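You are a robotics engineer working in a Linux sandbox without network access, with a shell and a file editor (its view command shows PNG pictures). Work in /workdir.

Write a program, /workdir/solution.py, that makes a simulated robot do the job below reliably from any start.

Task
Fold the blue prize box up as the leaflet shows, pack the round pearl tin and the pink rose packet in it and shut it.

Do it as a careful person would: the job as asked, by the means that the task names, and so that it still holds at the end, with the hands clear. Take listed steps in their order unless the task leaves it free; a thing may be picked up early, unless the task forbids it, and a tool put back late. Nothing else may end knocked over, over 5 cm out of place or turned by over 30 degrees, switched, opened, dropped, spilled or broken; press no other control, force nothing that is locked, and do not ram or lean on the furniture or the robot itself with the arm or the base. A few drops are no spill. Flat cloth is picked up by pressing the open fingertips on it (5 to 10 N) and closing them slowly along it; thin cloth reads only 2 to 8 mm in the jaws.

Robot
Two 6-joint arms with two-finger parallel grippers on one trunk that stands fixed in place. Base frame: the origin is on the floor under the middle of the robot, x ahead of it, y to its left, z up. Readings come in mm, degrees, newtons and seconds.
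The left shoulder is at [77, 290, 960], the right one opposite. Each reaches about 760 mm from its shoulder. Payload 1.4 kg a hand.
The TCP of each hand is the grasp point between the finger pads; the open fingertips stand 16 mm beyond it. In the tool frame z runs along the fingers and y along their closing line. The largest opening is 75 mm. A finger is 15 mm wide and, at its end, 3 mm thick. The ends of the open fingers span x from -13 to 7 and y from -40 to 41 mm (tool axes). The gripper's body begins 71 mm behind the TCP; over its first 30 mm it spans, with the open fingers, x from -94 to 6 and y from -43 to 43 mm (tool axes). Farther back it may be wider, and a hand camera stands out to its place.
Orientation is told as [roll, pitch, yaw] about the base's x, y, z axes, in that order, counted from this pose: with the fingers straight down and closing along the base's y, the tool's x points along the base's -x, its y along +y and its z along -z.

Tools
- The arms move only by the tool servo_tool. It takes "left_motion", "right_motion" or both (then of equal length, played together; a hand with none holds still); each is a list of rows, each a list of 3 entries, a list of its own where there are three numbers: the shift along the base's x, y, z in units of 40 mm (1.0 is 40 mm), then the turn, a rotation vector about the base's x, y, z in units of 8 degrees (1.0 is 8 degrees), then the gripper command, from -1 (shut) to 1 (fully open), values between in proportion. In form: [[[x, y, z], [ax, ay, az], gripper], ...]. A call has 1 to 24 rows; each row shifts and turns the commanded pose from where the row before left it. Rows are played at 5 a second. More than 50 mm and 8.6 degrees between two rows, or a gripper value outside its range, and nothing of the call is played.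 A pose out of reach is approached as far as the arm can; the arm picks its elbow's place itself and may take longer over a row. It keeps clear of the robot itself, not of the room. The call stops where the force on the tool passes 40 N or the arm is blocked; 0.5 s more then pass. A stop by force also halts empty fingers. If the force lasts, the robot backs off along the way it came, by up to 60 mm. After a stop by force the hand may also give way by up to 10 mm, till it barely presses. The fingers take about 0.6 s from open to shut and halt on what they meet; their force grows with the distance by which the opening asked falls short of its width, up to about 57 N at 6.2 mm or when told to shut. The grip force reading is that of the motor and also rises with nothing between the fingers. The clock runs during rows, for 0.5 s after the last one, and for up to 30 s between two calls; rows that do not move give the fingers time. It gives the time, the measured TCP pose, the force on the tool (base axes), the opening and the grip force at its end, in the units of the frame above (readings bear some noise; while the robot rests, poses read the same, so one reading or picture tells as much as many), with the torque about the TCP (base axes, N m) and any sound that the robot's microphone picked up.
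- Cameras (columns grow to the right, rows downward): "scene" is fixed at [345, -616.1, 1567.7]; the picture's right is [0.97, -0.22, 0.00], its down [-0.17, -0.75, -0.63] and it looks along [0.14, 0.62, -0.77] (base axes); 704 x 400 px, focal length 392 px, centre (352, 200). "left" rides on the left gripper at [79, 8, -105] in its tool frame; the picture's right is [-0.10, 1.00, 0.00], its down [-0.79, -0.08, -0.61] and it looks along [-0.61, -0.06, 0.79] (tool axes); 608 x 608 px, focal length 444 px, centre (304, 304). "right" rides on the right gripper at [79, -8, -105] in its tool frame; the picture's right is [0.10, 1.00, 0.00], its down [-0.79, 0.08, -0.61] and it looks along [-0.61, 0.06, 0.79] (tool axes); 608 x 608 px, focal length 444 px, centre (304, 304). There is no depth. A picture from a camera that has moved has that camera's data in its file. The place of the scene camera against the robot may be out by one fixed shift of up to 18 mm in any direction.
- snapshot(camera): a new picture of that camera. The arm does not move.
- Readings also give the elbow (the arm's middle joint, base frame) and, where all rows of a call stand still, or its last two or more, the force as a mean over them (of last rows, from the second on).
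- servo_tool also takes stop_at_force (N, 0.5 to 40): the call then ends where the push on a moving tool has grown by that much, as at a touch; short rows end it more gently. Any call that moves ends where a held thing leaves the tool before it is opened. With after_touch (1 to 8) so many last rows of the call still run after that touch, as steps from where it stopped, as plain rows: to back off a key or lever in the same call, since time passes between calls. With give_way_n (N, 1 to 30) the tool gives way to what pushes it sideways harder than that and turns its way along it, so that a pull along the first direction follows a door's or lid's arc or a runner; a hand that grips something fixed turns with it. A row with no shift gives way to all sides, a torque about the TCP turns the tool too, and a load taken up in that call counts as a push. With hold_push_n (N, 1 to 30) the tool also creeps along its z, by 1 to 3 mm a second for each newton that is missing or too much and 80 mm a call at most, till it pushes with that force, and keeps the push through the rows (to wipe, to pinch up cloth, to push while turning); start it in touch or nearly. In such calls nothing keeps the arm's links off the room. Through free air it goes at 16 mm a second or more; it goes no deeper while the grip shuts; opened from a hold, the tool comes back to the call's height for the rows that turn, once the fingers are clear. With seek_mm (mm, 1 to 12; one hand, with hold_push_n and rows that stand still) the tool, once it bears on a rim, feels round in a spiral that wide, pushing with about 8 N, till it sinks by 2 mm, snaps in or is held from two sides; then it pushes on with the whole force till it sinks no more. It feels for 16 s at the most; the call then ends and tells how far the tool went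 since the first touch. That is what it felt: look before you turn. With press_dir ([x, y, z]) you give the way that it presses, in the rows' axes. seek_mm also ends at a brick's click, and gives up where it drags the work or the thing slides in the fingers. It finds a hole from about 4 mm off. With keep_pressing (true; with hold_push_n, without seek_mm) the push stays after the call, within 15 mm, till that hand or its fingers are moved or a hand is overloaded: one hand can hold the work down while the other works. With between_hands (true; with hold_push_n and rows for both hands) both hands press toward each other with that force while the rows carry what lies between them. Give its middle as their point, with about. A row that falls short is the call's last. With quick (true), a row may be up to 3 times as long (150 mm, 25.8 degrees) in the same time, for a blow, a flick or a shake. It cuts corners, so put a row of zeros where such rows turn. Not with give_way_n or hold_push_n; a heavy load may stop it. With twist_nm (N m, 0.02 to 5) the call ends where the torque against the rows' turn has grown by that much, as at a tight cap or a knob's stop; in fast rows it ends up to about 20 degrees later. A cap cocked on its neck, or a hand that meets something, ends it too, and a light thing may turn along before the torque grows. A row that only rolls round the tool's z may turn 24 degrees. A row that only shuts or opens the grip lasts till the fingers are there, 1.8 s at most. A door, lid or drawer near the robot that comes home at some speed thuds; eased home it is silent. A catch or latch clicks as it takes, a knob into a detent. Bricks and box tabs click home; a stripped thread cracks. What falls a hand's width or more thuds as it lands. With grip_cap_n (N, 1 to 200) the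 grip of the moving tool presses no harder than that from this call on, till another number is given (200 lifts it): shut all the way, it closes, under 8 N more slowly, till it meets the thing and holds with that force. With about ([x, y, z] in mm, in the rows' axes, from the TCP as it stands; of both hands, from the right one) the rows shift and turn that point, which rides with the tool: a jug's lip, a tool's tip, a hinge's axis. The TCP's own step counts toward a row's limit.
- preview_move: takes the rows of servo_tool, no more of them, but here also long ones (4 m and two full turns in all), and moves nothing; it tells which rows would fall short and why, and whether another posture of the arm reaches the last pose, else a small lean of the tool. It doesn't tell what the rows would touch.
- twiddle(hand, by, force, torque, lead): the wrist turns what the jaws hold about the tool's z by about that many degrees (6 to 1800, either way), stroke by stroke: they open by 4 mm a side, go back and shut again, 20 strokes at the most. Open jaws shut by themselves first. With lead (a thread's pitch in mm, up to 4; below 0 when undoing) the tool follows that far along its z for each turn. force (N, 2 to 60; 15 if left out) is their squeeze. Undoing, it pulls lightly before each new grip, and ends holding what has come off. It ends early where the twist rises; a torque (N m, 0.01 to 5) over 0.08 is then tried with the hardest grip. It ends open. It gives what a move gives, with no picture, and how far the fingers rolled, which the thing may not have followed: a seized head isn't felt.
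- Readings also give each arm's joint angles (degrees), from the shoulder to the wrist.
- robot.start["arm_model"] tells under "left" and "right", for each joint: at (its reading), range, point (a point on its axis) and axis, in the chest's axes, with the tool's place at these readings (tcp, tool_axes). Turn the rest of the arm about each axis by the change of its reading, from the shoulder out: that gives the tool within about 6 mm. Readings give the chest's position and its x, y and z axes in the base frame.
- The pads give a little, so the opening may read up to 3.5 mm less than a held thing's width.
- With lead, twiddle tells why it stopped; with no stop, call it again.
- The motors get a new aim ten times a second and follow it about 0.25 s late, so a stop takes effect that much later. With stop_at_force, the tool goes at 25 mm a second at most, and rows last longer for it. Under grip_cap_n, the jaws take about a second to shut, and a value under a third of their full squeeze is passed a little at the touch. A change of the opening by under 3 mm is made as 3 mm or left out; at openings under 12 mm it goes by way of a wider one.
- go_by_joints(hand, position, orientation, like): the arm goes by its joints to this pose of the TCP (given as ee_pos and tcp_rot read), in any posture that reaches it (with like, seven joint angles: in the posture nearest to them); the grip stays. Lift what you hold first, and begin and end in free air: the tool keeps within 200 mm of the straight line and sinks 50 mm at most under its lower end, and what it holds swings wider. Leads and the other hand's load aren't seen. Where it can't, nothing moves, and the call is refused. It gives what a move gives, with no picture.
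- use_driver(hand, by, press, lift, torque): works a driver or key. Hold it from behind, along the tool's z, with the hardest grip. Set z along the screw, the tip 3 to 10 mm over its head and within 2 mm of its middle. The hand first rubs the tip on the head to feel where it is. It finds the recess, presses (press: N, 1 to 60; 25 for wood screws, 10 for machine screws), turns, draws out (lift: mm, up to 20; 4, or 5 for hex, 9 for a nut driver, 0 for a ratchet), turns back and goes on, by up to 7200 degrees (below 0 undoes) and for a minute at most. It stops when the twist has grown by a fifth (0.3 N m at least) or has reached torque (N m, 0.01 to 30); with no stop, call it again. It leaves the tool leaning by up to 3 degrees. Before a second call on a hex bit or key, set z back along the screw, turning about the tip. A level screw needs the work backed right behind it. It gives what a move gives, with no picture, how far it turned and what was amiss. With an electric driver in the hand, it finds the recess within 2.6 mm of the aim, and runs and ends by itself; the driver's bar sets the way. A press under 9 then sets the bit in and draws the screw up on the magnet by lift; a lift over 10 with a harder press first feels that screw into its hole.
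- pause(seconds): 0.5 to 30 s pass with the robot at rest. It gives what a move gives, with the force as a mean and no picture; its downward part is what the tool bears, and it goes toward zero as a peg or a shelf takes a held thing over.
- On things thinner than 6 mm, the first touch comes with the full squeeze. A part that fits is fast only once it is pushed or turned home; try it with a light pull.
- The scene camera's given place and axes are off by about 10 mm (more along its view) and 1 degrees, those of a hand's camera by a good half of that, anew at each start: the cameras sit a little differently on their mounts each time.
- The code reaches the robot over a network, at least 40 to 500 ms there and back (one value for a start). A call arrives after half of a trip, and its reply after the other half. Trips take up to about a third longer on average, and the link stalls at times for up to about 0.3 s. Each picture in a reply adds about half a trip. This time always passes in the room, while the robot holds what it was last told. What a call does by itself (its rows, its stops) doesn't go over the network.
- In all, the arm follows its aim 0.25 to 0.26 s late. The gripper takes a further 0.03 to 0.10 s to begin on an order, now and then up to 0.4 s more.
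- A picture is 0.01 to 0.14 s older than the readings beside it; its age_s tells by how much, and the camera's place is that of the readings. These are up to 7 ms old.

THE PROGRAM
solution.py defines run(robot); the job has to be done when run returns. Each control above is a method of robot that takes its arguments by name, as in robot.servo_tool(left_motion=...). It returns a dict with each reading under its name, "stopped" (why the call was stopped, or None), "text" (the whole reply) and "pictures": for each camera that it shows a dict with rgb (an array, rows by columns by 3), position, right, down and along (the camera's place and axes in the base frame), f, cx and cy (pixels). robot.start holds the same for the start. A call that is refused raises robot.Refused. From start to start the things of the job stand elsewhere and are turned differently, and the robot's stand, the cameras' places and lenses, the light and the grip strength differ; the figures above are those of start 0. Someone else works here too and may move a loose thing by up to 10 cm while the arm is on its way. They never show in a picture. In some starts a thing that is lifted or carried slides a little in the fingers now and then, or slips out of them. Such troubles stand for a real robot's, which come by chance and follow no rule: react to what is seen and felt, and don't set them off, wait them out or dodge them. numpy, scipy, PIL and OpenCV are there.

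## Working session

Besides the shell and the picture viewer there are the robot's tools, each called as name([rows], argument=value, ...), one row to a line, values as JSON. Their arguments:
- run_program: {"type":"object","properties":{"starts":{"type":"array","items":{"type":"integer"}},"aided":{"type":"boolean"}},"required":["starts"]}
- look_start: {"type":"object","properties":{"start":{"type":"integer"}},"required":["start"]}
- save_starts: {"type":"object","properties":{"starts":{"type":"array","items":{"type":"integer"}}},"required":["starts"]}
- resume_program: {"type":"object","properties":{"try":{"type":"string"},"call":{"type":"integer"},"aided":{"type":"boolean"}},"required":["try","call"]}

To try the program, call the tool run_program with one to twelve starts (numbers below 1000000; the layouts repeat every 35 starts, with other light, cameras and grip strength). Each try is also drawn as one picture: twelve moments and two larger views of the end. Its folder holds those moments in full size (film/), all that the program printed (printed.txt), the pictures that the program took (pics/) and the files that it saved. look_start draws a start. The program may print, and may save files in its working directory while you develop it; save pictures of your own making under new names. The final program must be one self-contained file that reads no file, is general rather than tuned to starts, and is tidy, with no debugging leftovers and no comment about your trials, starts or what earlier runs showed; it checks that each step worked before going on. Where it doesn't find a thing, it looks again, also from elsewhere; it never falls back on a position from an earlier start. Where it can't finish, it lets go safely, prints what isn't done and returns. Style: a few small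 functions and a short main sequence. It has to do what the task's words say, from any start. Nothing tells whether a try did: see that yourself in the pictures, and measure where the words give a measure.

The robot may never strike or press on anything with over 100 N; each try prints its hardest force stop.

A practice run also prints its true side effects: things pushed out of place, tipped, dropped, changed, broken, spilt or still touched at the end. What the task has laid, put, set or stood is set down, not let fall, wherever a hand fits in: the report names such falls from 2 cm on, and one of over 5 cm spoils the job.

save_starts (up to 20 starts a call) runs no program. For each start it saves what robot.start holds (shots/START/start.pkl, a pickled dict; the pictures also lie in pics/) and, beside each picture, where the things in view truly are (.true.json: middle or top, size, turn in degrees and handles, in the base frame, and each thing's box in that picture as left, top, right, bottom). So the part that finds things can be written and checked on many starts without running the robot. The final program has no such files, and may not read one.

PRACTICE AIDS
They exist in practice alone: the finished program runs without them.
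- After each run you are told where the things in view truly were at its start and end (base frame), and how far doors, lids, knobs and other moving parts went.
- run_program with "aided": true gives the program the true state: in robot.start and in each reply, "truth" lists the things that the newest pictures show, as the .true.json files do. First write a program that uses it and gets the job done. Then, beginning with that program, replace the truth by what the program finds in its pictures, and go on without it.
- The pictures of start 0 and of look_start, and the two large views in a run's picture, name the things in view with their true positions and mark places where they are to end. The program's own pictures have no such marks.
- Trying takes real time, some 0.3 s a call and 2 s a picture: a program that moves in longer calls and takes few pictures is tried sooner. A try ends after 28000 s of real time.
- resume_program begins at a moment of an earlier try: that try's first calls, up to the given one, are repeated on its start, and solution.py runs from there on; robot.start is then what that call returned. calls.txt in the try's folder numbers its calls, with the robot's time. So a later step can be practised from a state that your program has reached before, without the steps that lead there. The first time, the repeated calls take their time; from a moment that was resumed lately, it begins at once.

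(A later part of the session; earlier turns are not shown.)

run_program(starts=[51,56,69,67,55,52,42,50,57,46], aided=true)

```text
start 51: the program ran to its end; ended at 782 s after 399 calls; force stops 0; side effects: none; picture: runs/096_start51/film.png
truly, at the start (base frame, mm): blue prize box middle [475.0, -70.0, 751.0], turned 165.0 degrees; round pearl tin middle [627.0, 237.0, 760.0], turned 117.0 degrees; blue prize box inside top [475.0, -72.0, 753.0], turned 165.0 degrees; pink rose packet middle [514.0, -497.0, 760.0], turned 119.0 degrees; blue prize box right lid wing middle [319.0, -245.0, 751.0], turned to 0.0 degrees (shut 90.0, open 0.0); blue prize box right back ear middle [336.0, -142.0, 751.0], turned to 0.0 degrees (shut 90.0, open 0.0); blue prize box lid middle [422.0, -270.0, 751.0], turned to 0.0 degrees (shut 90.0, open 0.0); blue prize box back wall middle [448.0, -173.0, 751.0], turned to -0.0 degrees (shut 90.0, open 0.0); blue prize box lid flap middle [397.0, -362.0, 751.0], turned to 0.0 degrees (shut 90.0, open 0.0); blue prize box right side middle [363.0, -40.0, 751.0], turned to 0.0 degrees (shut 90.0, open 0.0); blue prize box left lid wing middle [523.0, -300.0, 751.0], turned to 0.0 degrees (shut 90.0, open 0.0); blue prize box left back ear middle [559.0, -202.0, 751.0], turned to 0.0 degrees (shut 90.0, open 0.0); blue prize box left side middle [587.0, -100.0, 751.0], turned to 0.0 degrees (shut 90.0, open 0.0); blue prize box right front ear middle [391.0, 63.0, 751.0], turned to -0.0 degrees (shut 90.0, open 0.0); blue prize box front wall middle [502.0, 32.0, 751.0], turned to -0.0 degrees (shut 90.0, open 0.0); blue prize box wall top middle [510.0, 58.0, 751.0], turned to -0.0 degrees (shut 90.0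, open 0.0)
truly, at the end (base frame, mm): blue prize box middle [392.0, 87.0, 751.0], turned -176.0 degrees; blue prize box wall top middle [387.0, 165.0, 800.0], turned to 81.9 degrees (shut 90.0, open 0.0); blue prize box front wall middle [387.0, 169.0, 776.0], turned to 89.5 degrees (shut 90.0, open 0.0); blue prize box inner wall middle [388.0, 162.0, 777.0], turned to 97.1 degrees (shut 90.0, open 0.0); blue prize box lid middle [393.0, 80.0, 797.0], turned to 94.4 degrees (shut 90.0, open 0.0); blue prize box right side middle [301.0, 81.0, 776.0], turned to 89.6 degrees (shut 90.0, open 0.0); blue prize box left side middle [484.0, 93.0, 776.0], turned to 89.5 degrees (shut 90.0, open 0.0); blue prize box back wall middle [397.0, 4.0, 776.0], turned to 87.6 degrees (shut 90.0, open 0.0); box leaflet middle [734.0, -208.0, 883.0], turned -93.0 degrees
truly, parts that move: blue prize box right lid wing turns from 90 (shut) to 0 (open) degrees: 0 at the start, 0 to 160.4 on the way, 94.2 at the end; blue prize box right back ear turns from 90 (shut) to 0 (open) degrees: 0 at the start, -13.3 to 149.4 on the way, 89.4 at the end; blue prize box lid turns from 90 (shut) to 0 (open) degrees: 0 at the start, -0.7 to 94.4 on the way, 94.4 at the end; blue prize box back wall turns from 90 (shut) to 0 (open) degrees: -0 at the start, -1.3 to 90.5 on the way, 87.6 at the end; blue prize box lid flap turns from 90 (shut) to 0 (open) degrees: 0 at the start, 0 to 123.5 on the way, 85.4 at the end; blue prize box right side turns from 90 (shut) to 0 (open) degrees: 0 at the start, -1.7 to 140.9 on the way, 89.6 at the end; blue prize box left lid wing turns from 90 (shut) to 0 (open) degrees: 0 at the start, 0 to 172 on the way, 101 at the end; blue prize box left back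 ear turns from 90 (shut) to 0 (open) degrees: 0 at the start, -9.9 to 148.6 on the way, 89.6 at the end

start 56: the program ran to its end; ended at 777 s after 399 calls; force stops 0; side effects: none; picture: runs/096_start56/film.png
truly, at the start (base frame, mm): blue prize box middle [385.0, 18.0, 751.0], turned 178.0 degrees; round pearl tin middle [346.0, 346.0, 760.0], turned 72.0 degrees; blue prize box inside top [384.0, 16.0, 753.0], turned 178.0 degrees; pink rose packet middle [316.0, -407.0, 760.0], turned 105.0 degrees; blue prize box right front ear middle [273.0, 130.0, 751.0], turned to -0.0 degrees (shut 90.0, open 0.0); blue prize box front wall middle [389.0, 123.0, 751.0], turned to -0.0 degrees (shut 90.0, open 0.0); blue prize box wall top middle [390.0, 151.0, 751.0], turned to -0.0 degrees (shut 90.0, open 0.0); blue prize box inner wall middle [391.0, 178.0, 751.0], turned to 0.0 degrees (shut 90.0, open 0.0); blue prize box right side middle [269.0, 22.0, 751.0], turned to 0.0 degrees (shut 90.0, open 0.0); blue prize box left front ear middle [504.0, 120.0, 751.0], turned to -0.0 degrees (shut 90.0, open 0.0); blue prize box lid flap middle [372.0, -284.0, 751.0], turned to 0.0 degrees (shut 90.0, open 0.0); blue prize box right back ear middle [265.0, -83.0, 751.0], turned to 0.0 degrees (shut 90.0, open 0.0); blue prize box left side middle [500.0, 13.0, 751.0], turned to 0.0 degrees (shut 90.0, open 0.0); blue prize box back wall middle [380.0, -88.0, 751.0], turned to -0.0 degrees (shut 90.0, open 0.0); blue prize box right lid wing middle [271.0, -187.0, 751.0], turned to 0.0 degrees (shut 90.0, open 0.0); blue prize box left back ear middle [496.0, -92.0, 751.0], turned to 0.0 degrees (shut 90.0, open 0.0)
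truly, at the end (base frame, mm): blue prize box middle [361.0, 69.0, 752.0], turned -180.0 degrees; round pearl tin middle [346.0, 346.0, 760.0], turned 72.0 degrees; blue prize box inside top [361.0, 67.0, 754.0], turned -180.0 degrees; pink rose packet middle [316.0, -407.0, 760.0], turned 105.0 degrees; blue prize box lid flap middle [362.0, -231.0, 778.0], turned to 0.1 degrees (shut 90.0, open 0.0); blue prize box wall top middle [361.0, 148.0, 800.0], turned to 79.5 degrees (shut 90.0, open 0.0); blue prize box front wall middle [361.0, 151.0, 776.0], turned to 89.5 degrees (shut 90.0, open 0.0); blue prize box inner wall middle [361.0, 144.0, 777.0], turned to 99.5 degrees (shut 90.0, open 0.0); blue prize box left front ear middle [424.0, 148.0, 776.0], turned to 89.9 degrees (shut 90.0, open 0.0); blue prize box right lid wing middle [277.0, -137.0, 782.0], turned to 94.9 degrees (shut 90.0, open 0.0); blue prize box lid middle [362.0, -136.0, 763.0], turned to 10.1 degrees (shut 90.0, open 0.0); blue prize box left lid wing middle [445.0, -136.0, 781.0], turned to 101.3 degrees (shut 90.0, open 0.0); blue prize box right side middle [270.0, 69.0, 776.0], turned to 90.0 degrees (shut 90.0, open 0.0); blue prize box left side middle [453.0, 70.0, 776.0], turned to 88.5 degrees (shut 90.0, open 0.0); blue prize box back wall middle [362.0, -37.0, 752.0], turned to -1.8 degrees (shut 90.0, open 0.0); blue prize box left back ear middle [436.0, -29.0, 777.0], turned to 42.3 degrees (shut 90.0, open 0.0)
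truly, parts that move: blue prize box right front ear turns from 90 (shut) to 0 (open) degrees: -0 at the start, -18.9 to 154.4 on the way, 89.6 at the end; blue prize box front wall turns from 90 (shut) to 0 (open) degrees: -0 at the start, -0.1 to 90.6 on the way, 89.5 at the end; blue prize box wall top turns from 90 (shut) to 0 (open) degrees: -0 at the start, -0 to 96.4 on the way, 79.5 at the end; blue prize box inner wall turns from 90 (shut) to 0 (open) degrees: 0 at the start, 0 to 101.2 on the way, 99.5 at the end; blue prize box right side turns from 90 (shut) to 0 (open) degrees: 0 at the start, -0.2 to 143.1 on the way, 90 at the end; blue prize box left front ear turns from 90 (shut) to 0 (open) degrees: -0 at the start, -12 to 148.6 on the way, 89.9 at the end; blue prize box lid flap turns from 90 (shut) to 0 (open) degrees: 0 at the start, 0 to 0.1 on the way, 0.1 at the end; blue prize box right back ear turns from 90 (shut) to 0 (open) degrees: 0 at the start, -18.9 to 152.7 on the way, 89.2 at the end

start 69: the program ran to its end; ended at 942 s after 440 calls; force stops 0; side effects: none; picture: runs/096_start69/film.png
truly, at the start (base frame, mm): blue prize box middle [448.0, -17.0, 751.0], turned 155.0 degrees; round pearl tin middle [636.0, 218.0, 760.0], turned -21.0 degrees; blue prize box inside top [447.0, -19.0, 753.0], turned 155.0 degrees; pink rose packet middle [471.0, -374.0, 760.0], turned -153.0 degrees; blue prize box right lid wing middle [264.0, -163.0, 751.0], turned to 0.0 degrees (shut 90.0, open 0.0); blue prize box right back ear middle [299.0, -64.0, 751.0], turned to 0.0 degrees (shut 90.0, open 0.0); blue prize box lid middle [361.0, -205.0, 751.0], turned to 0.0 degrees (shut 90.0, open 0.0); blue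 prize box back wall middle [403.0, -113.0, 751.0], turned to -0.0 degrees (shut 90.0, open 0.0); blue prize box lid flap middle [320.0, -292.0, 751.0], turned to 0.0 degrees (shut 90.0, open 0.0); blue prize box right side middle [343.0, 31.0, 751.0], turned to 0.0 degrees (shut 90.0, open 0.0); blue prize box left lid wing middle [455.0, -252.0, 751.0], turned to 0.0 degrees (shut 90.0, open 0.0); blue prize box left back ear middle [508.0, -162.0, 751.0], turned to 0.0 degrees (shut 90.0, open 0.0); blue prize box left side middle [552.0, -66.0, 751.0], turned to 0.0 degrees (shut 90.0, open 0.0); blue prize box right front ear middle [388.0, 129.0, 751.0], turned to -0.0 degrees (shut 90.0, open 0.0); blue prize box front wall middle [492.0, 78.0, 751.0], turned to -0.0 degrees (shut 90.0, open 0.0); blue prize box wall top middle [504.0, 103.0, 751.0], turned to -0.0 degrees (shut 90.0, open 0.0)
truly, at the end (base frame, mm): blue prize box middle [386.0, 101.0, 751.0], turned 179.0 degrees; blue prize box wall top middle [388.0, 179.0, 800.0], turned to 79.7 degrees (shut 90.0, open 0.0); blue prize box front wall middle [388.0, 182.0, 776.0], turned to 89.5 degrees (shut 90.0, open 0.0); blue prize box inner wall middle [388.0, 175.0, 777.0], turned to 99.3 degrees (shut 90.0, open 0.0); blue prize box lid flap middle [387.0, 171.0, 778.0], turned to 86.4 degrees (shut 90.0, open 0.0); blue prize box lid middle [386.0, 94.0, 799.0], turned to 93.2 degrees (shut 90.0, open 0.0); blue prize box right lid wing middle [299.0, 98.0, 780.0], turned to 91.3 degrees (shut 90.0, open 0.0); blue prize box right side middle [294.0, 103.0, 776.0], turned to 89.4 degrees (shut 90.0, open 0.0); blue prize box left side middle [478.0, 99.0, 776.0], turned to 89.3 degrees (shut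 90.0, open 0.0); blue prize box back wall middle [384.0, 18.0, 776.0], turned to 87.4 degrees (shut 90.0, open 0.0); cotton craft rag middle [578.0, -672.0, 951.0], its own corners [[692.0, -562.0, 951.0], [474.0, -556.0, 951.0], [468.0, -776.0, 951.0], [685.0, -782.0, 951.0]], 100% lying open; box leaflet middle [717.0, -80.0, 883.0], turned -93.0 degrees
truly, parts that move: blue prize box right lid wing turns from 90 (shut) to 0 (open) degrees: 0 at the start, 0 to 155.1 on the way, 91.3 at the end; blue prize box right back ear turns from 90 (shut) to 0 (open) degrees: 0 at the start, -5.4 to 153.1 on the way, 89.4 at the end; blue prize box lid turns from 90 (shut) to 0 (open) degrees: 0 at the start, -1 to 93.3 on the way, 93.2 at the end; blue prize box back wall turns from 90 (shut) to 0 (open) degrees: -0 at the start, -2.3 to 90.5 on the way, 87.4 at the end; blue prize box lid flap turns from 90 (shut) to 0 (open) degrees: 0 at the start, 0 to 113.9 on the way, 86.4 at the end; blue prize box right side turns from 90 (shut) to 0 (open) degrees: 0 at the start, -0.1 to 137.2 on the way, 89.4 at the end; blue prize box left lid wing turns from 90 (shut) to 0 (open) degrees: 0 at the start, 0 to 167.2 on the way, 97.8 at the end; blue prize box left back ear turns from 90 (shut) to 0 (open) degrees: 0 at the start, -8.6 to 148.6 on the way, 89.5 at the end

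start 67: the program ran to its end; ended at 736 s after 396 calls; force stops 0; side effects: none; picture: runs/096_start67/film.png
truly, at the start (base frame, mm): blue prize box middle [496.0, -16.0, 751.0], turned 170.0 degrees; round pearl tin middle [407.0, 246.0, 760.0], turned 20.0 degrees; blue prize box inside top [496.0, -18.0, 753.0], turned 170.0 degrees; pink rose packet middle [597.0, -380.0, 760.0], turned 169.0 degrees; blue prize box right side middle [382.0, 3.0, 751.0], turned to 0.0 degrees (shut 90.0, open 0.0); blue prize box right front ear middle [400.0, 109.0, 751.0], turned to -0.0 degrees (shut 90.0, open 0.0); blue prize box right back ear middle [364.0, -100.0, 751.0], turned to 0.0 degrees (shut 90.0, open 0.0); blue prize box front wall middle [514.0, 88.0, 751.0], turned to -0.0 degrees (shut 90.0, open 0.0); blue prize box wall top middle [518.0, 115.0, 751.0], turned to -0.0 degrees (shut 90.0, open 0.0); blue prize box inner wall middle [523.0, 142.0, 751.0], turned to 0.0 degrees (shut 90.0, open 0.0); blue prize box lid flap middle [445.0, -314.0, 751.0], turned to 0.0 degrees (shut 90.0, open 0.0); blue prize box back wall middle [478.0, -121.0, 751.0], turned to -0.0 degrees (shut 90.0, open 0.0); blue prize box right lid wing middle [356.0, -205.0, 751.0], turned to 0.0 degrees (shut 90.0, open 0.0); blue prize box lid middle [461.0, -220.0, 751.0], turned to 0.0 degrees (shut 90.0, open 0.0); blue prize box left side middle [610.0, -36.0, 751.0], turned to 0.0 degrees (shut 90.0, open 0.0); blue prize box left front ear middle [628.0, 70.0, 751.0], turned to -0.0 degrees (shut 90.0, open 0.0)
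truly, at the end (base frame, mm): blue prize box middle [435.0, 73.0, 751.0], turned -180.0 degrees; blue prize box wall top middle [435.0, 152.0, 800.0], turned to 80.4 degrees (shut 90.0, open 0.0); blue prize box front wall middle [435.0, 155.0, 776.0], turned to 89.5 degrees (shut 90.0, open 0.0); blue prize box inner wall middle [435.0, 148.0, 777.0], turned to 98.6 degrees (shut 90.0, open 0.0); blue prize box right side middle [343.0, 73.0, 776.0], turned to 89.8 degrees (shut 90.0, open 0.0); blue prize box right lid wing middle [348.0, 68.0, 778.0], turned to 91.0 degrees (shut 90.0, open 0.0); blue prize box lid middle [435.0, 66.0, 796.0], turned to 94.9 degrees (shut 90.0, open 0.0); blue prize box left side middle [526.0, 73.0, 776.0], turned to 89.6 degrees (shut 90.0, open 0.0); blue prize box right back ear middle [370.0, -6.0, 776.0], turned to 89.4 degrees (shut 90.0, open 0.0); blue prize box back wall middle [435.0, -9.0, 776.0], turned to 87.6 degrees (shut 90.0, open 0.0)
truly, parts that move: blue prize box right side turns from 90 (shut) to 0 (open) degrees: 0 at the start, -2 to 137.7 on the way, 89.8 at the end; blue prize box right front ear turns from 90 (shut) to 0 (open) degrees: -0 at the start, -6.7 to 158.7 on the way, 89.6 at the end; blue prize box right back ear turns from 90 (shut) to 0 (open) degrees: 0 at the start, -6.6 to 151.7 on the way, 89.4 at the end; blue prize box front wall turns from 90 (shut) to 0 (open) degrees: -0 at the start, -0 to 90.9 on the way, 89.5 at the end; blue prize box wall top turns from 90 (shut) to 0 (open) degrees: -0 at the start, -0 to 97.9 on the way, 80.4 at the end; blue prize box inner wall turns from 90 (shut) to 0 (open) degrees: 0 at the start, 0 to 105 on the way, 98.6 at the end; blue prize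 box lid flap turns from 90 (shut) to 0 (open) degrees: 0 at the start, 0 to 117.6 on the way, 84.9 at the end; blue prize box back wall turns from 90 (shut) to 0 (open) degrees: -0 at the start, -1.3 to 90.5 on the way, 87.6 at the end

start 55: the program ran to its end; ended at 804 s after 443 calls; force stops 0; side effects: none; picture: runs/096_start55/film.png
truly, at the start (base frame, mm): blue prize box middle [339.0, -128.0, 751.0], turned 4.0 degrees; round pearl tin middle [480.0, 308.0, 760.0], turned -167.0 degrees; blue prize box inside top [339.0, -127.0, 753.0], turned 4.0 degrees; pink rose packet middle [369.0, -413.0, 760.0], turned 138.0 degrees; blue prize box front wall middle [347.0, -234.0, 751.0], turned to -0.0 degrees (shut 90.0, open 0.0); blue prize box wall top middle [348.0, -261.0, 751.0], turned to -0.0 degrees (shut 90.0, open 0.0); blue prize box inner wall middle [350.0, -288.0, 751.0], turned to 0.0 degrees (shut 90.0, open 0.0); blue prize box left front ear middle [231.0, -243.0, 751.0], turned to -0.0 degrees (shut 90.0, open 0.0); blue prize box left side middle [224.0, -136.0, 751.0], turned to 0.0 degrees (shut 90.0, open 0.0); blue prize box right front ear middle [462.0, -228.0, 751.0], turned to -0.0 degrees (shut 90.0, open 0.0); blue prize box right side middle [455.0, -120.0, 751.0], turned to 0.0 degrees (shut 90.0, open 0.0); blue prize box back wall middle [332.0, -23.0, 751.0], turned to -0.0 degrees (shut 90.0, open 0.0); blue prize box lid flap middle [319.0, 173.0, 751.0], turned to 0.0 degrees (shut 90.0, open 0.0); blue prize box left back ear middle [217.0, -31.0, 751.0], turned to 0.0 degrees (shut 90.0, open 0.0); blue prize box right back ear middle [447.0, -15.0, 751.0], turned to 0.0 degrees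 (shut 90.0, open 0.0); blue prize box lid middle [325.0, 78.0, 751.0], turned to 0.0 degrees (shut 90.0, open 0.0)
truly, at the end (base frame, mm): blue prize box middle [396.0, -95.0, 751.0], turned 0.0 degrees; blue prize box inside top [396.0, -94.0, 753.0], turned 0.0 degrees; blue prize box wall top middle [396.0, -174.0, 800.0], turned to 80.7 degrees (shut 90.0, open 0.0); blue prize box front wall middle [396.0, -177.0, 776.0], turned to 89.5 degrees (shut 90.0, open 0.0); blue prize box inner wall middle [396.0, -170.0, 777.0], turned to 98.3 degrees (shut 90.0, open 0.0); blue prize box lid flap middle [396.0, -166.0, 780.0], turned to 87.0 degrees (shut 90.0, open 0.0); blue prize box lid middle [396.0, -88.0, 799.0], turned to 92.7 degrees (shut 90.0, open 0.0); blue prize box left lid wing middle [310.0, -92.0, 781.0], turned to 95.7 degrees (shut 90.0, open 0.0); blue prize box left side middle [304.0, -96.0, 776.0], turned to 89.4 degrees (shut 90.0, open 0.0); blue prize box right side middle [487.0, -95.0, 776.0], turned to 89.2 degrees (shut 90.0, open 0.0); blue prize box back wall middle [395.0, -13.0, 776.0], turned to 87.4 degrees (shut 90.0, open 0.0); box leaflet middle [665.0, -144.0, 883.0], turned -95.0 degrees; cotton craft rag middle [528.0, -722.0, 951.0], its own corners [[642.0, -612.0, 951.0], [424.0, -606.0, 951.0], [418.0, -826.0, 951.0], [635.0, -832.0, 951.0]], 100% lying open
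truly, parts that move: blue prize box front wall turns from 90 (shut) to 0 (open) degrees: -0 at the start, -0 to 90.8 on the way, 89.5 at the end; blue prize box wall top turns from 90 (shut) to 0 (open) degrees: -0 at the start, -0 to 98 on the way, 80.7 at the end; blue prize box inner wall turns from 90 (shut) to 0 (open) degrees: 0 at the start, 0 to 100.8 on the way, 98.3 at the end; blue prize box left front ear turns from 90 (shut) to 0 (open) degrees: -0 at the start, -13.3 to 155.5 on the way, 89.6 at the end; blue prize box left side turns from 90 (shut) to 0 (open) degrees: 0 at the start, 0 to 140.9 on the way, 89.4 at the end; blue prize box right front ear turns from 90 (shut) to 0 (open) degrees: -0 at the start, -11.4 to 150.4 on the way, 89.6 at the end; blue prize box right side turns from 90 (shut) to 0 (open) degrees: 0 at the start, 0 to 140.1 on the way, 89.2 at the end; blue prize box back wall turns from 90 (shut) to 0 (open) degrees: -0 at the start, -1.3 to 90.5 on the way, 87.4 at the end

start 52: the program ran to its end; ended at 768 s after 375 calls; force stops 0; side effects: none; picture: runs/096_start52/film.png
truly, at the start (base frame, mm): blue prize box middle [440.0, -26.0, 751.0], turned -169.0 degrees; round pearl tin middle [566.0, 342.0, 760.0], turned 153.0 degrees; blue prize box inside top [440.0, -27.0, 753.0], turned -169.0 degrees; pink rose packet middle [544.0, -440.0, 760.0], turned -129.0 degrees; blue prize box right front ear middle [306.0, 59.0, 751.0], turned to -0.0 degrees (shut 90.0, open 0.0); blue prize box inner wall middle [410.0, 132.0, 751.0], turned to 0.0 degrees (shut 90.0, open 0.0); blue prize box wall top middle [415.0, 105.0, 751.0], turned to -0.0 degrees (shut 90.0, open 0.0); blue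 prize box front wall middle [420.0, 78.0, 751.0], turned to -0.0 degrees (shut 90.0, open 0.0); blue prize box right side middle [326.0, -47.0, 751.0], turned to 0.0 degrees (shut 90.0, open 0.0); blue prize box left front ear middle [533.0, 102.0, 751.0], turned to -0.0 degrees (shut 90.0, open 0.0); blue prize box right lid wing middle [375.0, -251.0, 751.0], turned to 0.0 degrees (shut 90.0, open 0.0); blue prize box lid flap middle [496.0, -322.0, 751.0], turned to 0.0 degrees (shut 90.0, open 0.0); blue prize box left side middle [553.0, -4.0, 751.0], turned to 0.0 degrees (shut 90.0, open 0.0); blue prize box right back ear middle [346.0, -150.0, 751.0], turned to 0.0 degrees (shut 90.0, open 0.0); blue prize box back wall middle [459.0, -129.0, 751.0], turned to -0.0 degrees (shut 90.0, open 0.0); blue prize box lid middle [478.0, -228.0, 751.0], turned to 0.0 degrees (shut 90.0, open 0.0)
truly, at the end (base frame, mm): blue prize box middle [386.0, 78.0, 751.0], turned 179.0 degrees; blue prize box wall top middle [388.0, 157.0, 800.0], turned to 80.7 degrees (shut 90.0, open 0.0); blue prize box front wall middle [388.0, 160.0, 776.0], turned to 89.5 degrees (shut 90.0, open 0.0); blue prize box inner wall middle [388.0, 153.0, 777.0], turned to 98.4 degrees (shut 90.0, open 0.0); blue prize box lid middle [386.0, 71.0, 796.0], turned to 94.9 degrees (shut 90.0, open 0.0); blue prize box right side middle [295.0, 80.0, 776.0], turned to 89.7 degrees (shut 90.0, open 0.0); blue prize box right lid wing middle [300.0, 75.0, 778.0], turned to 93.1 degrees (shut 90.0, open 0.0); blue prize box left side middle [478.0, 76.0, 776.0], turned to 89.7 degrees (shut 90.0, open 0.0); blue prize box back wall middle [385.0, -4.0, 776.0], turned to 87.6 degrees (shut 90.0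, open 0.0)
truly, parts that move: blue prize box right front ear turns from 90 (shut) to 0 (open) degrees: -0 at the start, -16.9 to 155.9 on the way, 89.6 at the end; blue prize box inner wall turns from 90 (shut) to 0 (open) degrees: 0 at the start, 0 to 100.6 on the way, 98.4 at the end; blue prize box wall top turns from 90 (shut) to 0 (open) degrees: -0 at the start, -0 to 96.8 on the way, 80.7 at the end; blue prize box front wall turns from 90 (shut) to 0 (open) degrees: -0 at the start, -0.1 to 90.9 on the way, 89.5 at the end; blue prize box right side turns from 90 (shut) to 0 (open) degrees: 0 at the start, -2.3 to 142.2 on the way, 89.7 at the end; blue prize box left front ear turns from 90 (shut) to 0 (open) degrees: -0 at the start, -12.3 to 150.4 on the way, 89.6 at the end; blue prize box right lid wing turns from 90 (shut) to 0 (open) degrees: 0 at the start, 0 to 158.2 on the way, 93.1 at the end; blue prize box lid flap turns from 90 (shut) to 0 (open) degrees: 0 at the start, 0 to 124.2 on the way, 84.9 at the end

start 42: the program ran to its end; ended at 864 s after 397 calls; force stops 0; side effects: none; picture: runs/096_start42/film.png
truly, at the start (base frame, mm): blue prize box middle [472.0, -150.0, 752.0], turned -20.0 degrees; round pearl tin middle [508.0, 340.0, 760.0], turned -49.0 degrees; blue prize box inside top [472.0, -148.0, 753.0], turned -20.0 degrees; pink rose packet middle [642.0, -406.0, 760.0], turned 95.0 degrees; blue prize box inner wall middle [416.0, -300.0, 751.0], turned to 0.0 degrees (shut 90.0, open 0.0); blue prize box wall top middle [425.0, -275.0, 752.0], turned to 0.0 degrees (shut 90.0, open 0.0); blue prize box left front ear middle [326.0, -210.0, 752.0], turned to 0.0 degrees (shut 90.0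, open 0.0); blue prize box front wall middle [435.0, -249.0, 752.0], turned to 0.0 degrees (shut 90.0, open 0.0); blue prize box left lid wing middle [446.0, 83.0, 751.0], turned to 0.0 degrees (shut 90.0, open 0.0); cotton craft rag middle [628.0, -672.0, 951.0], its own corners [[742.0, -562.0, 951.0], [524.0, -556.0, 951.0], [518.0, -776.0, 951.0], [735.0, -782.0, 951.0]], 100% lying open
truly, at the end (base frame, mm): blue prize box middle [387.0, -95.0, 751.0], turned 1.0 degrees; blue prize box wall top middle [388.0, -173.0, 800.0], turned to 78.6 degrees (shut 90.0, open 0.0); blue prize box front wall middle [388.0, -176.0, 776.0], turned to 89.5 degrees (shut 90.0, open 0.0); blue prize box inner wall middle [388.0, -169.0, 777.0], turned to 100.4 degrees (shut 90.0, open 0.0); blue prize box lid flap middle [388.0, -165.0, 776.0], turned to 85.9 degrees (shut 90.0, open 0.0); blue prize box lid middle [387.0, -88.0, 798.0], turned to 93.8 degrees (shut 90.0, open 0.0); blue prize box left lid wing middle [300.0, -91.0, 779.0], turned to 91.7 degrees (shut 90.0, open 0.0); blue prize box left side middle [295.0, -96.0, 776.0], turned to 89.5 degrees (shut 90.0, open 0.0); blue prize box right side middle [479.0, -93.0, 776.0], turned to 89.4 degrees (shut 90.0, open 0.0); blue prize box back wall middle [386.0, -12.0, 776.0], turned to 87.5 degrees (shut 90.0, open 0.0)
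truly, parts that move: blue prize box inner wall turns from 90 (shut) to 0 (open) degrees: 0 at the start, 0 to 101.8 on the way, 100.4 at the end; blue prize box wall top turns from 90 (shut) to 0 (open) degrees: 0 at the start, 0 to 98 on the way, 78.6 at the end; blue prize box left front ear turns from 90 (shut) to 0 (open) degrees: 0 at the start, -8.4 to 152.9 on the way, 89.6 at the end; blue prize box front wall turns from 90 (shut) to 0 (open) degrees: 0 at the start, 0 to 90.9 on the way, 89.5 at the end; blue prize box left lid wing turns from 90 (shut) to 0 (open) degrees: 0 at the start, -0.1 to 156 on the way, 91.7 at the end; blue prize box left side turns from 90 (shut) to 0 (open) degrees: 0 at the start, -1.2 to 138.6 on the way, 89.5 at the end; blue prize box right side turns from 90 (shut) to 0 (open) degrees: 0 at the start, 0 to 139.4 on the way, 89.4 at the end; blue prize box left back ear turns from 90 (shut) to 0 (open) degrees: 0 at the start, -8.4 to 154.4 on the way, 89.4 at the end

start 50: the program ran to its end; ended at 837 s after 399 calls; force stops 0; side effects: none; picture: runs/096_start50/film.png
truly, at the start (base frame, mm): blue prize box middle [461.0, -76.0, 751.0], turned -175.0 degrees; round pearl tin middle [360.0, 229.0, 760.0], turned 10.0 degrees; blue prize box inside top [461.0, -78.0, 753.0], turned -175.0 degrees; pink rose packet middle [588.0, -475.0, 760.0], turned -86.0 degrees; blue prize box right front ear middle [337.0, 21.0, 751.0], turned to -0.0 degrees (shut 90.0, open 0.0); blue prize box right side middle [346.0, -86.0, 751.0], turned to 0.0 degrees (shut 90.0, open 0.0); blue prize box inner wall middle [447.0, 84.0, 751.0], turned to 0.0 degrees (shut 90.0, open 0.0); blue prize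 box wall top middle [449.0, 57.0, 751.0], turned to -0.0 degrees (shut 90.0, open 0.0); blue prize box front wall middle [452.0, 30.0, 751.0], turned to -0.0 degrees (shut 90.0, open 0.0); blue prize box right back ear middle [355.0, -191.0, 751.0], turned to 0.0 degrees (shut 90.0, open 0.0); blue prize box right lid wing middle [375.0, -294.0, 751.0], turned to 0.0 degrees (shut 90.0, open 0.0); blue prize box left front ear middle [567.0, 41.0, 751.0], turned to -0.0 degrees (shut 90.0, open 0.0); blue prize box back wall middle [470.0, -181.0, 751.0], turned to -0.0 degrees (shut 90.0, open 0.0); blue prize box lid flap middle [488.0, -377.0, 751.0], turned to 0.0 degrees (shut 90.0, open 0.0); blue prize box left side middle [576.0, -66.0, 751.0], turned to 0.0 degrees (shut 90.0, open 0.0); blue prize box lid middle [479.0, -281.0, 751.0], turned to 0.0 degrees (shut 90.0, open 0.0)
truly, at the end (base frame, mm): blue prize box middle [397.0, 78.0, 751.0], turned 179.0 degrees; blue prize box wall top middle [399.0, 156.0, 800.0], turned to 81.5 degrees (shut 90.0, open 0.0); blue prize box front wall middle [399.0, 159.0, 776.0], turned to 89.5 degrees (shut 90.0, open 0.0); blue prize box inner wall middle [399.0, 152.0, 777.0], turned to 97.6 degrees (shut 90.0, open 0.0); blue prize box lid middle [397.0, 71.0, 796.0], turned to 94.9 degrees (shut 90.0, open 0.0); blue prize box right side middle [306.0, 80.0, 776.0], turned to 89.8 degrees (shut 90.0, open 0.0); blue prize box right lid wing middle [312.0, 75.0, 778.0], turned to 95.7 degrees (shut 90.0, open 0.0); blue prize box left side middle [489.0, 76.0, 776.0], turned to 89.7 degrees (shut 90.0, open 0.0); blue prize box back wall middle [395.0, -5.0, 776.0], turned to 87.6 degrees (shut 90.0, open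 0.0); box leaflet middle [748.0, -184.0, 883.0], turned -99.0 degrees
truly, parts that move: blue prize box right front ear turns from 90 (shut) to 0 (open) degrees: -0 at the start, -18.1 to 154.5 on the way, 89.6 at the end; blue prize box right side turns from 90 (shut) to 0 (open) degrees: 0 at the start, -0.8 to 142.7 on the way, 89.8 at the end; blue prize box inner wall turns from 90 (shut) to 0 (open) degrees: 0 at the start, 0 to 100.9 on the way, 97.6 at the end; blue prize box wall top turns from 90 (shut) to 0 (open) degrees: -0 at the start, -0 to 97.2 on the way, 81.5 at the end; blue prize box front wall turns from 90 (shut) to 0 (open) degrees: -0 at the start, -0.1 to 90.9 on the way, 89.5 at the end; blue prize box right back ear turns from 90 (shut) to 0 (open) degrees: 0 at the start, -18 to 157 on the way, 89.4 at the end; blue prize box right lid wing turns from 90 (shut) to 0 (open) degrees: 0 at the start, 0 to 164.2 on the way, 95.7 at the end; blue prize box left front ear turns from 90 (shut) to 0 (open) degrees: -0 at the start, -12.4 to 149.4 on the way, 89.6 at the end

start 57: the program ran to its end; ended at 897 s after 446 calls; force stops 0; side effects: none; picture: runs/096_start57/film.png
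truly, at the start (base frame, mm): blue prize box middle [464.0, 49.0, 751.0], turned -172.0 degrees; round pearl tin middle [453.0, 352.0, 760.0], turned -33.0 degrees; blue prize box inside top [465.0, 47.0, 753.0], turned -172.0 degrees; pink rose packet middle [585.0, -325.0, 760.0], turned -4.0 degrees; blue prize box right front ear middle [335.0, 140.0, 751.0], turned to -0.0 degrees (shut 90.0, open 0.0); blue prize box right lid wing middle [388.0, -173.0, 751.0], turned to 0.0 degrees (shut 90.0, open 0.0); blue prize box right back ear middle [364.0, -71.0, 751.0], turned to 0.0 degrees (shut 90.0, open 0.0); blue prize box right side middle [350.0, 33.0, 751.0], turned to 0.0 degrees (shut 90.0, open 0.0); blue prize box wall top middle [446.0, 181.0, 751.0], turned to -0.0 degrees (shut 90.0, open 0.0); blue prize box front wall middle [450.0, 154.0, 751.0], turned to -0.0 degrees (shut 90.0, open 0.0); blue prize box inner wall middle [442.0, 208.0, 751.0], turned to 0.0 degrees (shut 90.0, open 0.0); blue prize box lid middle [492.0, -155.0, 751.0], turned to 0.0 degrees (shut 90.0, open 0.0); blue prize box back wall middle [479.0, -56.0, 751.0], turned to -0.0 degrees (shut 90.0, open 0.0); blue prize box lid flap middle [506.0, -250.0, 751.0], turned to 0.0 degrees (shut 90.0, open 0.0); blue prize box left front ear middle [564.0, 171.0, 751.0], turned to -0.0 degrees (shut 90.0, open 0.0); blue prize box left side middle [579.0, 65.0, 751.0], turned to 0.0 degrees (shut 90.0, open 0.0)
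truly, at the end (base frame, mm): blue prize box middle [407.0, 66.0, 751.0], turned 175.0 degrees; blue prize box wall top middle [414.0, 145.0, 800.0], turned to 78.8 degrees (shut 90.0, open 0.0); blue prize box front wall middle [415.0, 148.0, 776.0], turned to 89.5 degrees (shut 90.0, open 0.0); blue prize box inner wall middle [414.0, 141.0, 777.0], turned to 100.2 degrees (shut 90.0, open 0.0); blue prize box lid middle [407.0, 59.0, 797.0], turned to 94.2 degrees (shut 90.0, open 0.0); blue prize box right side middle [316.0, 75.0, 776.0], turned to 89.8 degrees (shut 90.0, open 0.0); blue prize box left side middle [498.0, 58.0, 776.0], turned to 89.5 degrees (shut 90.0, open 0.0); blue prize box back wall middle [400.0, -16.0, 776.0], turned to 87.5 degrees (shut 90.0, open 0.0); cotton craft rag middle [578.0, -672.0, 951.0], its own corners [[692.0, -562.0, 951.0], [474.0, -556.0, 951.0], [468.0, -776.0, 951.0], [685.0, -782.0, 951.0]], 100% lying open
truly, parts that move: blue prize box right front ear turns from 90 (shut) to 0 (open) degrees: -0 at the start, -7.6 to 157.4 on the way, 89.6 at the end; blue prize box right lid wing turns from 90 (shut) to 0 (open) degrees: 0 at the start, 0 to 166.5 on the way, 97.7 at the end; blue prize box right back ear turns from 90 (shut) to 0 (open) degrees: 0 at the start, -7.6 to 151.2 on the way, 89.4 at the end; blue prize box right side turns from 90 (shut) to 0 (open) degrees: 0 at the start, 0 to 138.2 on the way, 89.8 at the end; blue prize box wall top turns from 90 (shut) to 0 (open) degrees: -0 at the start, -0 to 95.2 on the way, 78.8 at the end; blue prize box front wall turns from 90 (shut) to 0 (open) degrees: -0 at the start, -0 to 90.9 on the way, 89.5 at the end; blue prize box inner wall turns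 from 90 (shut) to 0 (open) degrees: 0 at the start, 0 to 101.9 on the way, 100.2 at the end; blue prize box lid turns from 90 (shut) to 0 (open) degrees: 0 at the start, -1.1 to 94.2 on the way, 94.2 at the end

start 46: the program ran to its end; ended at 709 s after 372 calls; force stops 1, the hardest at 40 N; side effects: none; picture: runs/096_start46/film.png
truly, at the start (base frame, mm): blue prize box middle [502.0, -171.0, 751.0], turned 174.0 degrees; round pearl tin middle [447.0, 175.0, 760.0], turned -38.0 degrees; blue prize box inside top [501.0, -172.0, 753.0], turned 174.0 degrees; pink rose packet middle [619.0, -505.0, 760.0], turned 9.0 degrees; blue prize box right lid wing middle [373.0, -367.0, 751.0], turned to 0.0 degrees (shut 90.0, open 0.0); blue prize box lid flap middle [468.0, -471.0, 751.0], turned to 0.0 degrees (shut 90.0, open 0.0); blue prize box right back ear middle [375.0, -262.0, 751.0], turned to 0.0 degrees (shut 90.0, open 0.0); blue prize box lid middle [478.0, -376.0, 751.0], turned to 0.0 degrees (shut 90.0, open 0.0); blue prize box back wall middle [490.0, -276.0, 751.0], turned to -0.0 degrees (shut 90.0, open 0.0)
truly, at the end (base frame, mm): blue prize box middle [440.0, 72.0, 751.0], turned 178.0 degrees; round pearl tin middle [566.0, 254.0, 760.0], turned -38.0 degrees; blue prize box inside top [440.0, 70.0, 753.0], turned 178.0 degrees; pink rose packet middle [619.0, -505.0, 760.0], turned 9.0 degrees; blue prize box lid flap middle [433.0, -119.0, 927.0], turned to 69.9 degrees (shut 90.0, open 0.0); blue prize box wall top middle [443.0, 150.0, 800.0], turned to 80.5 degrees (shut 90.0, open 0.0); blue prize box right front ear middle [381.0, 152.0, 776.0], turned to 89.6 degrees (shut 90.0,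 open 0.0); blue prize box front wall middle [443.0, 153.0, 776.0], turned to 89.5 degrees (shut 90.0, open 0.0); blue prize box inner wall middle [443.0, 146.0, 777.0], turned to 98.5 degrees (shut 90.0, open 0.0); blue prize box right lid wing middle [349.0, -71.0, 861.0], turned to 93.2 degrees (shut 90.0, open 0.0); blue prize box lid middle [434.0, -88.0, 848.0], turned to 12.4 degrees (shut 90.0, open 0.0); blue prize box right side middle [348.0, 75.0, 776.0], turned to 89.7 degrees (shut 90.0, open 0.0); blue prize box left lid wing middle [518.0, -78.0, 861.0], turned to 101.0 degrees (shut 90.0, open 0.0); blue prize box left side middle [532.0, 68.0, 776.0], turned to 88.9 degrees (shut 90.0, open 0.0); blue prize box right back ear middle [372.0, -6.0, 776.0], turned to 86.8 degrees (shut 90.0, open 0.0); blue prize box back wall middle [436.0, -27.0, 768.0], turned to 43.3 degrees (shut 90.0, open 0.0)
truly, parts that move: blue prize box right lid wing turns from 90 (shut) to 0 (open) degrees: 0 at the start, 0 to 158.5 on the way, 93.2 at the end; blue prize box lid flap turns from 90 (shut) to 0 (open) degrees: 0 at the start, 0 to 121.7 on the way, 69.9 at the end; blue prize box right back ear turns from 90 (shut) to 0 (open) degrees: 0 at the start, -13.8 to 150.1 on the way, 86.8 at the end; blue prize box lid turns from 90 (shut) to 0 (open) degrees: 0 at the start, -0.9 to 29.7 on the way, 12.4 at the end; blue prize box back wall turns from 90 (shut) to 0 (open) degrees: -0 at the start, -1.2 to 90.5 on the way, 43.3 at the end; blue prize box right side turns from 90 (shut) to 0 (open) degrees: 0 at the start, -1.9 to 141.2 on the way, 89.7 at the end; blue prize box left lid wing turns from 90 (shut) to 0 (open) degrees: 0 at the start, 0 to 172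 on the way, 101 at the end; blue prize box right front ear turns from 90 (shut) to 0 (open) degrees: -0 at the start, -13.8 to 157.1 on the way, 89.6 at the end
```

```bash
cd /workdir && bash dev/B 096 2>&1 | head -150
```

```text
## 096_start42: survey 0.98,survey 0.97,mv,mv,E290,FS,FS,NS,FFE,FBE,NFE,NBE,mv,roll,CLICK,blue 0.00 hidden 0.00,mv,FW,FW,NW,back,flap,back,RESYNC left [-5.9  0.5  3.3],pack-tin,pack-tin,pack-packet,lid,DONE, 397  front=90 rim=79 inner=100 back=88 lid=94 flap=86 FS=89 FFE=90 FBE=86 FW=99 NS=90 NFE=90 NBE=89 NW=92 x=387 y=95 real 786 s 
## 096_start46: survey 0.99,aside-tin,mv,STOP40,mv,mv,E334,FS,FS,NS,FFE,RESYNC right [-4.5 -5.5  0.3],FBE,mv,NFE,NBE,roll,CLICK,blue 0.00 hidden 0.00,mv,FW,FW,NW,mv,back,flap,back,pack-tin,FAILED the hands cannot get at the pearl tin, 372  front=90 rim=80 inner=98 back=80 lid=12 flap=70 FS=89 FFE=90 FBE=86 FW=101 NS=90 NFE=90 NBE=87 NW=93 x=440 y=72 yaw=-2 real 669 s 
## 096_start50: survey 0.99,aside-tin,mv,mv,E274,FS,FS,NS,FFE,FBE,NFE,NBE,mv,roll,CLICK,blue 0.00 hidden 0.00,mv,FW,FW,NW,back,flap,back,pack-tin,pack-packet,lid,DONE, 399  front=90 rim=82 inner=98 back=88 lid=95 flap=85 FS=90 FFE=90 FBE=90 FW=101 NS=90 NFE=90 NBE=89 NW=96 x=397 y=78 real 789 s 
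## 096_start51: survey 0.99,mv,mv,E282,FS,FS,NS,FFE,FBE,NFE,NBE,roll,CLICK,blue 0.00 hidden 0.00,mv,FW,FW,NW,NW,NW,back,flap,back,pack-tin,pack-packet,lid,DONE, 399  front=90 rim=82 inner=97 back=88 lid=94 flap=85 FS=90 FFE=90 FBE=90 FW=101 NS=90 NFE=90 NBE=89 NW=94 x=392 y=87 yaw=4 real 735 s 
## 096_start52: survey 0.99,mv,mv,E282,FS,FS,NS,FFE,FBE,NFE,RESYNC left [-0.7  0.1  6.9],NBE,RESYNC right [0.  2.4 5.6],mv,roll,CLICK,blue 0.00 hidden 0.00,mv,FW,FW,NW,back,flap,back,pack-tin,pack-packet,lid,DONE, 375  front=90 rim=81 inner=98 back=88 lid=95 flap=85 FS=90 FFE=90 FBE=90 FW=101 NS=90 NFE=90 NBE=89 NW=93 x=386 y=78 real 703 s 
## 096_start55: survey 0.99,survey 0.99,aside-tin,mv,mv,E178,FS,FS,NS,FS,NS,FFE,FBE,mv,RESYNC right [4.1 4.6 3.1],NFE,NBE,roll,CLICK,blue 0.00 hidden 0.00,mv,FW,NW,FW,NW,back,flap,back,pack-tin,pack-packet,lid,DONE, 443  front=90 rim=81 inner=98 back=87 lid=93 flap=87 FS=89 FFE=90 FBE=90 FW=98 NS=89 NFE=90 NBE=89 NW=96 x=396 y=95 real 787 s 
## 096_start56: survey 0.99,mv,E234,FS,FS,NS,NS,FFE,FBE,NFE,NBE,NBE,roll,CLICK,blue 0.00 hidden 0.00,mv,FW,NW,FW,NW,back,back,back,back,back,mv,back,back,back,FAILED back did not come off, 399  front=90 rim=80 inner=100 back=-2 lid=10 FS=88 FFE=90 FBE=42 FW=101 NS=90 NFE=90 NBE=89 NW=95 x=361 y=69 real 766 s 
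## 096_start57: survey 0.99,mv,mv,E222,FS,FS,NS,FS,RESYNC left [-2.9 -0.1  5.3],NS,FFE,FBE,RESYNC left [-5.   4.4 -1.2],NFE,NBE,mv,roll,CLICK,blue 0.00 hidden 0.00,mv,FW,NW,FW,NW,back,back,flap,back,pack-tin,pack-packet,lid,DONE, 446  front=90 rim=79 inner=100 back=88 lid=94 flap=86 FS=90 FFE=90 FBE=90 FW=101 NS=90 NFE=90 NBE=89 NW=98 x=407 y=66 yaw=-5 real 847 s 
## 096_start67: survey 0.99,aside-tin,mv,mv,E330,FS,FS,NS,FFE,FBE,mv,NFE,NBE,roll,CLICK,blue 0.00 hidden 0.00,mv,FW,FW,NW,mv,back,flap,back,pack-tin,pack-packet,lid,DONE, 396  front=90 rim=80 inner=99 back=88 lid=95 flap=85 FS=90 FFE=90 FBE=90 FW=98 NS=90 NFE=90 NBE=89 NW=91 x=435 y=73 real 705 s 
## 096_start69: survey 0.99,mv,mv,E234,FS,FS,NS,FS,NS,FFE,FBE,RESYNC left [-3.5  5.2  3.1],mv,NFE,NBE,roll,CLICK,blue 0.00 hidden 0.00,mv,FW,NW,FW,NW,back,flap,RESYNC left [-3.3 -4.5 -2.3],back,pack-tin,RESYNC left [5.7 1.3 6.7],pack-tin,pack-packet,lid,DONE, 440  front=90 rim=80 inner=99 back=87 lid=93 flap=86 FS=89 FFE=90 FBE=90 FW=98 NS=89 NFE=90 NBE=89 NW=91 x=386 y=101 real 874 s 
```

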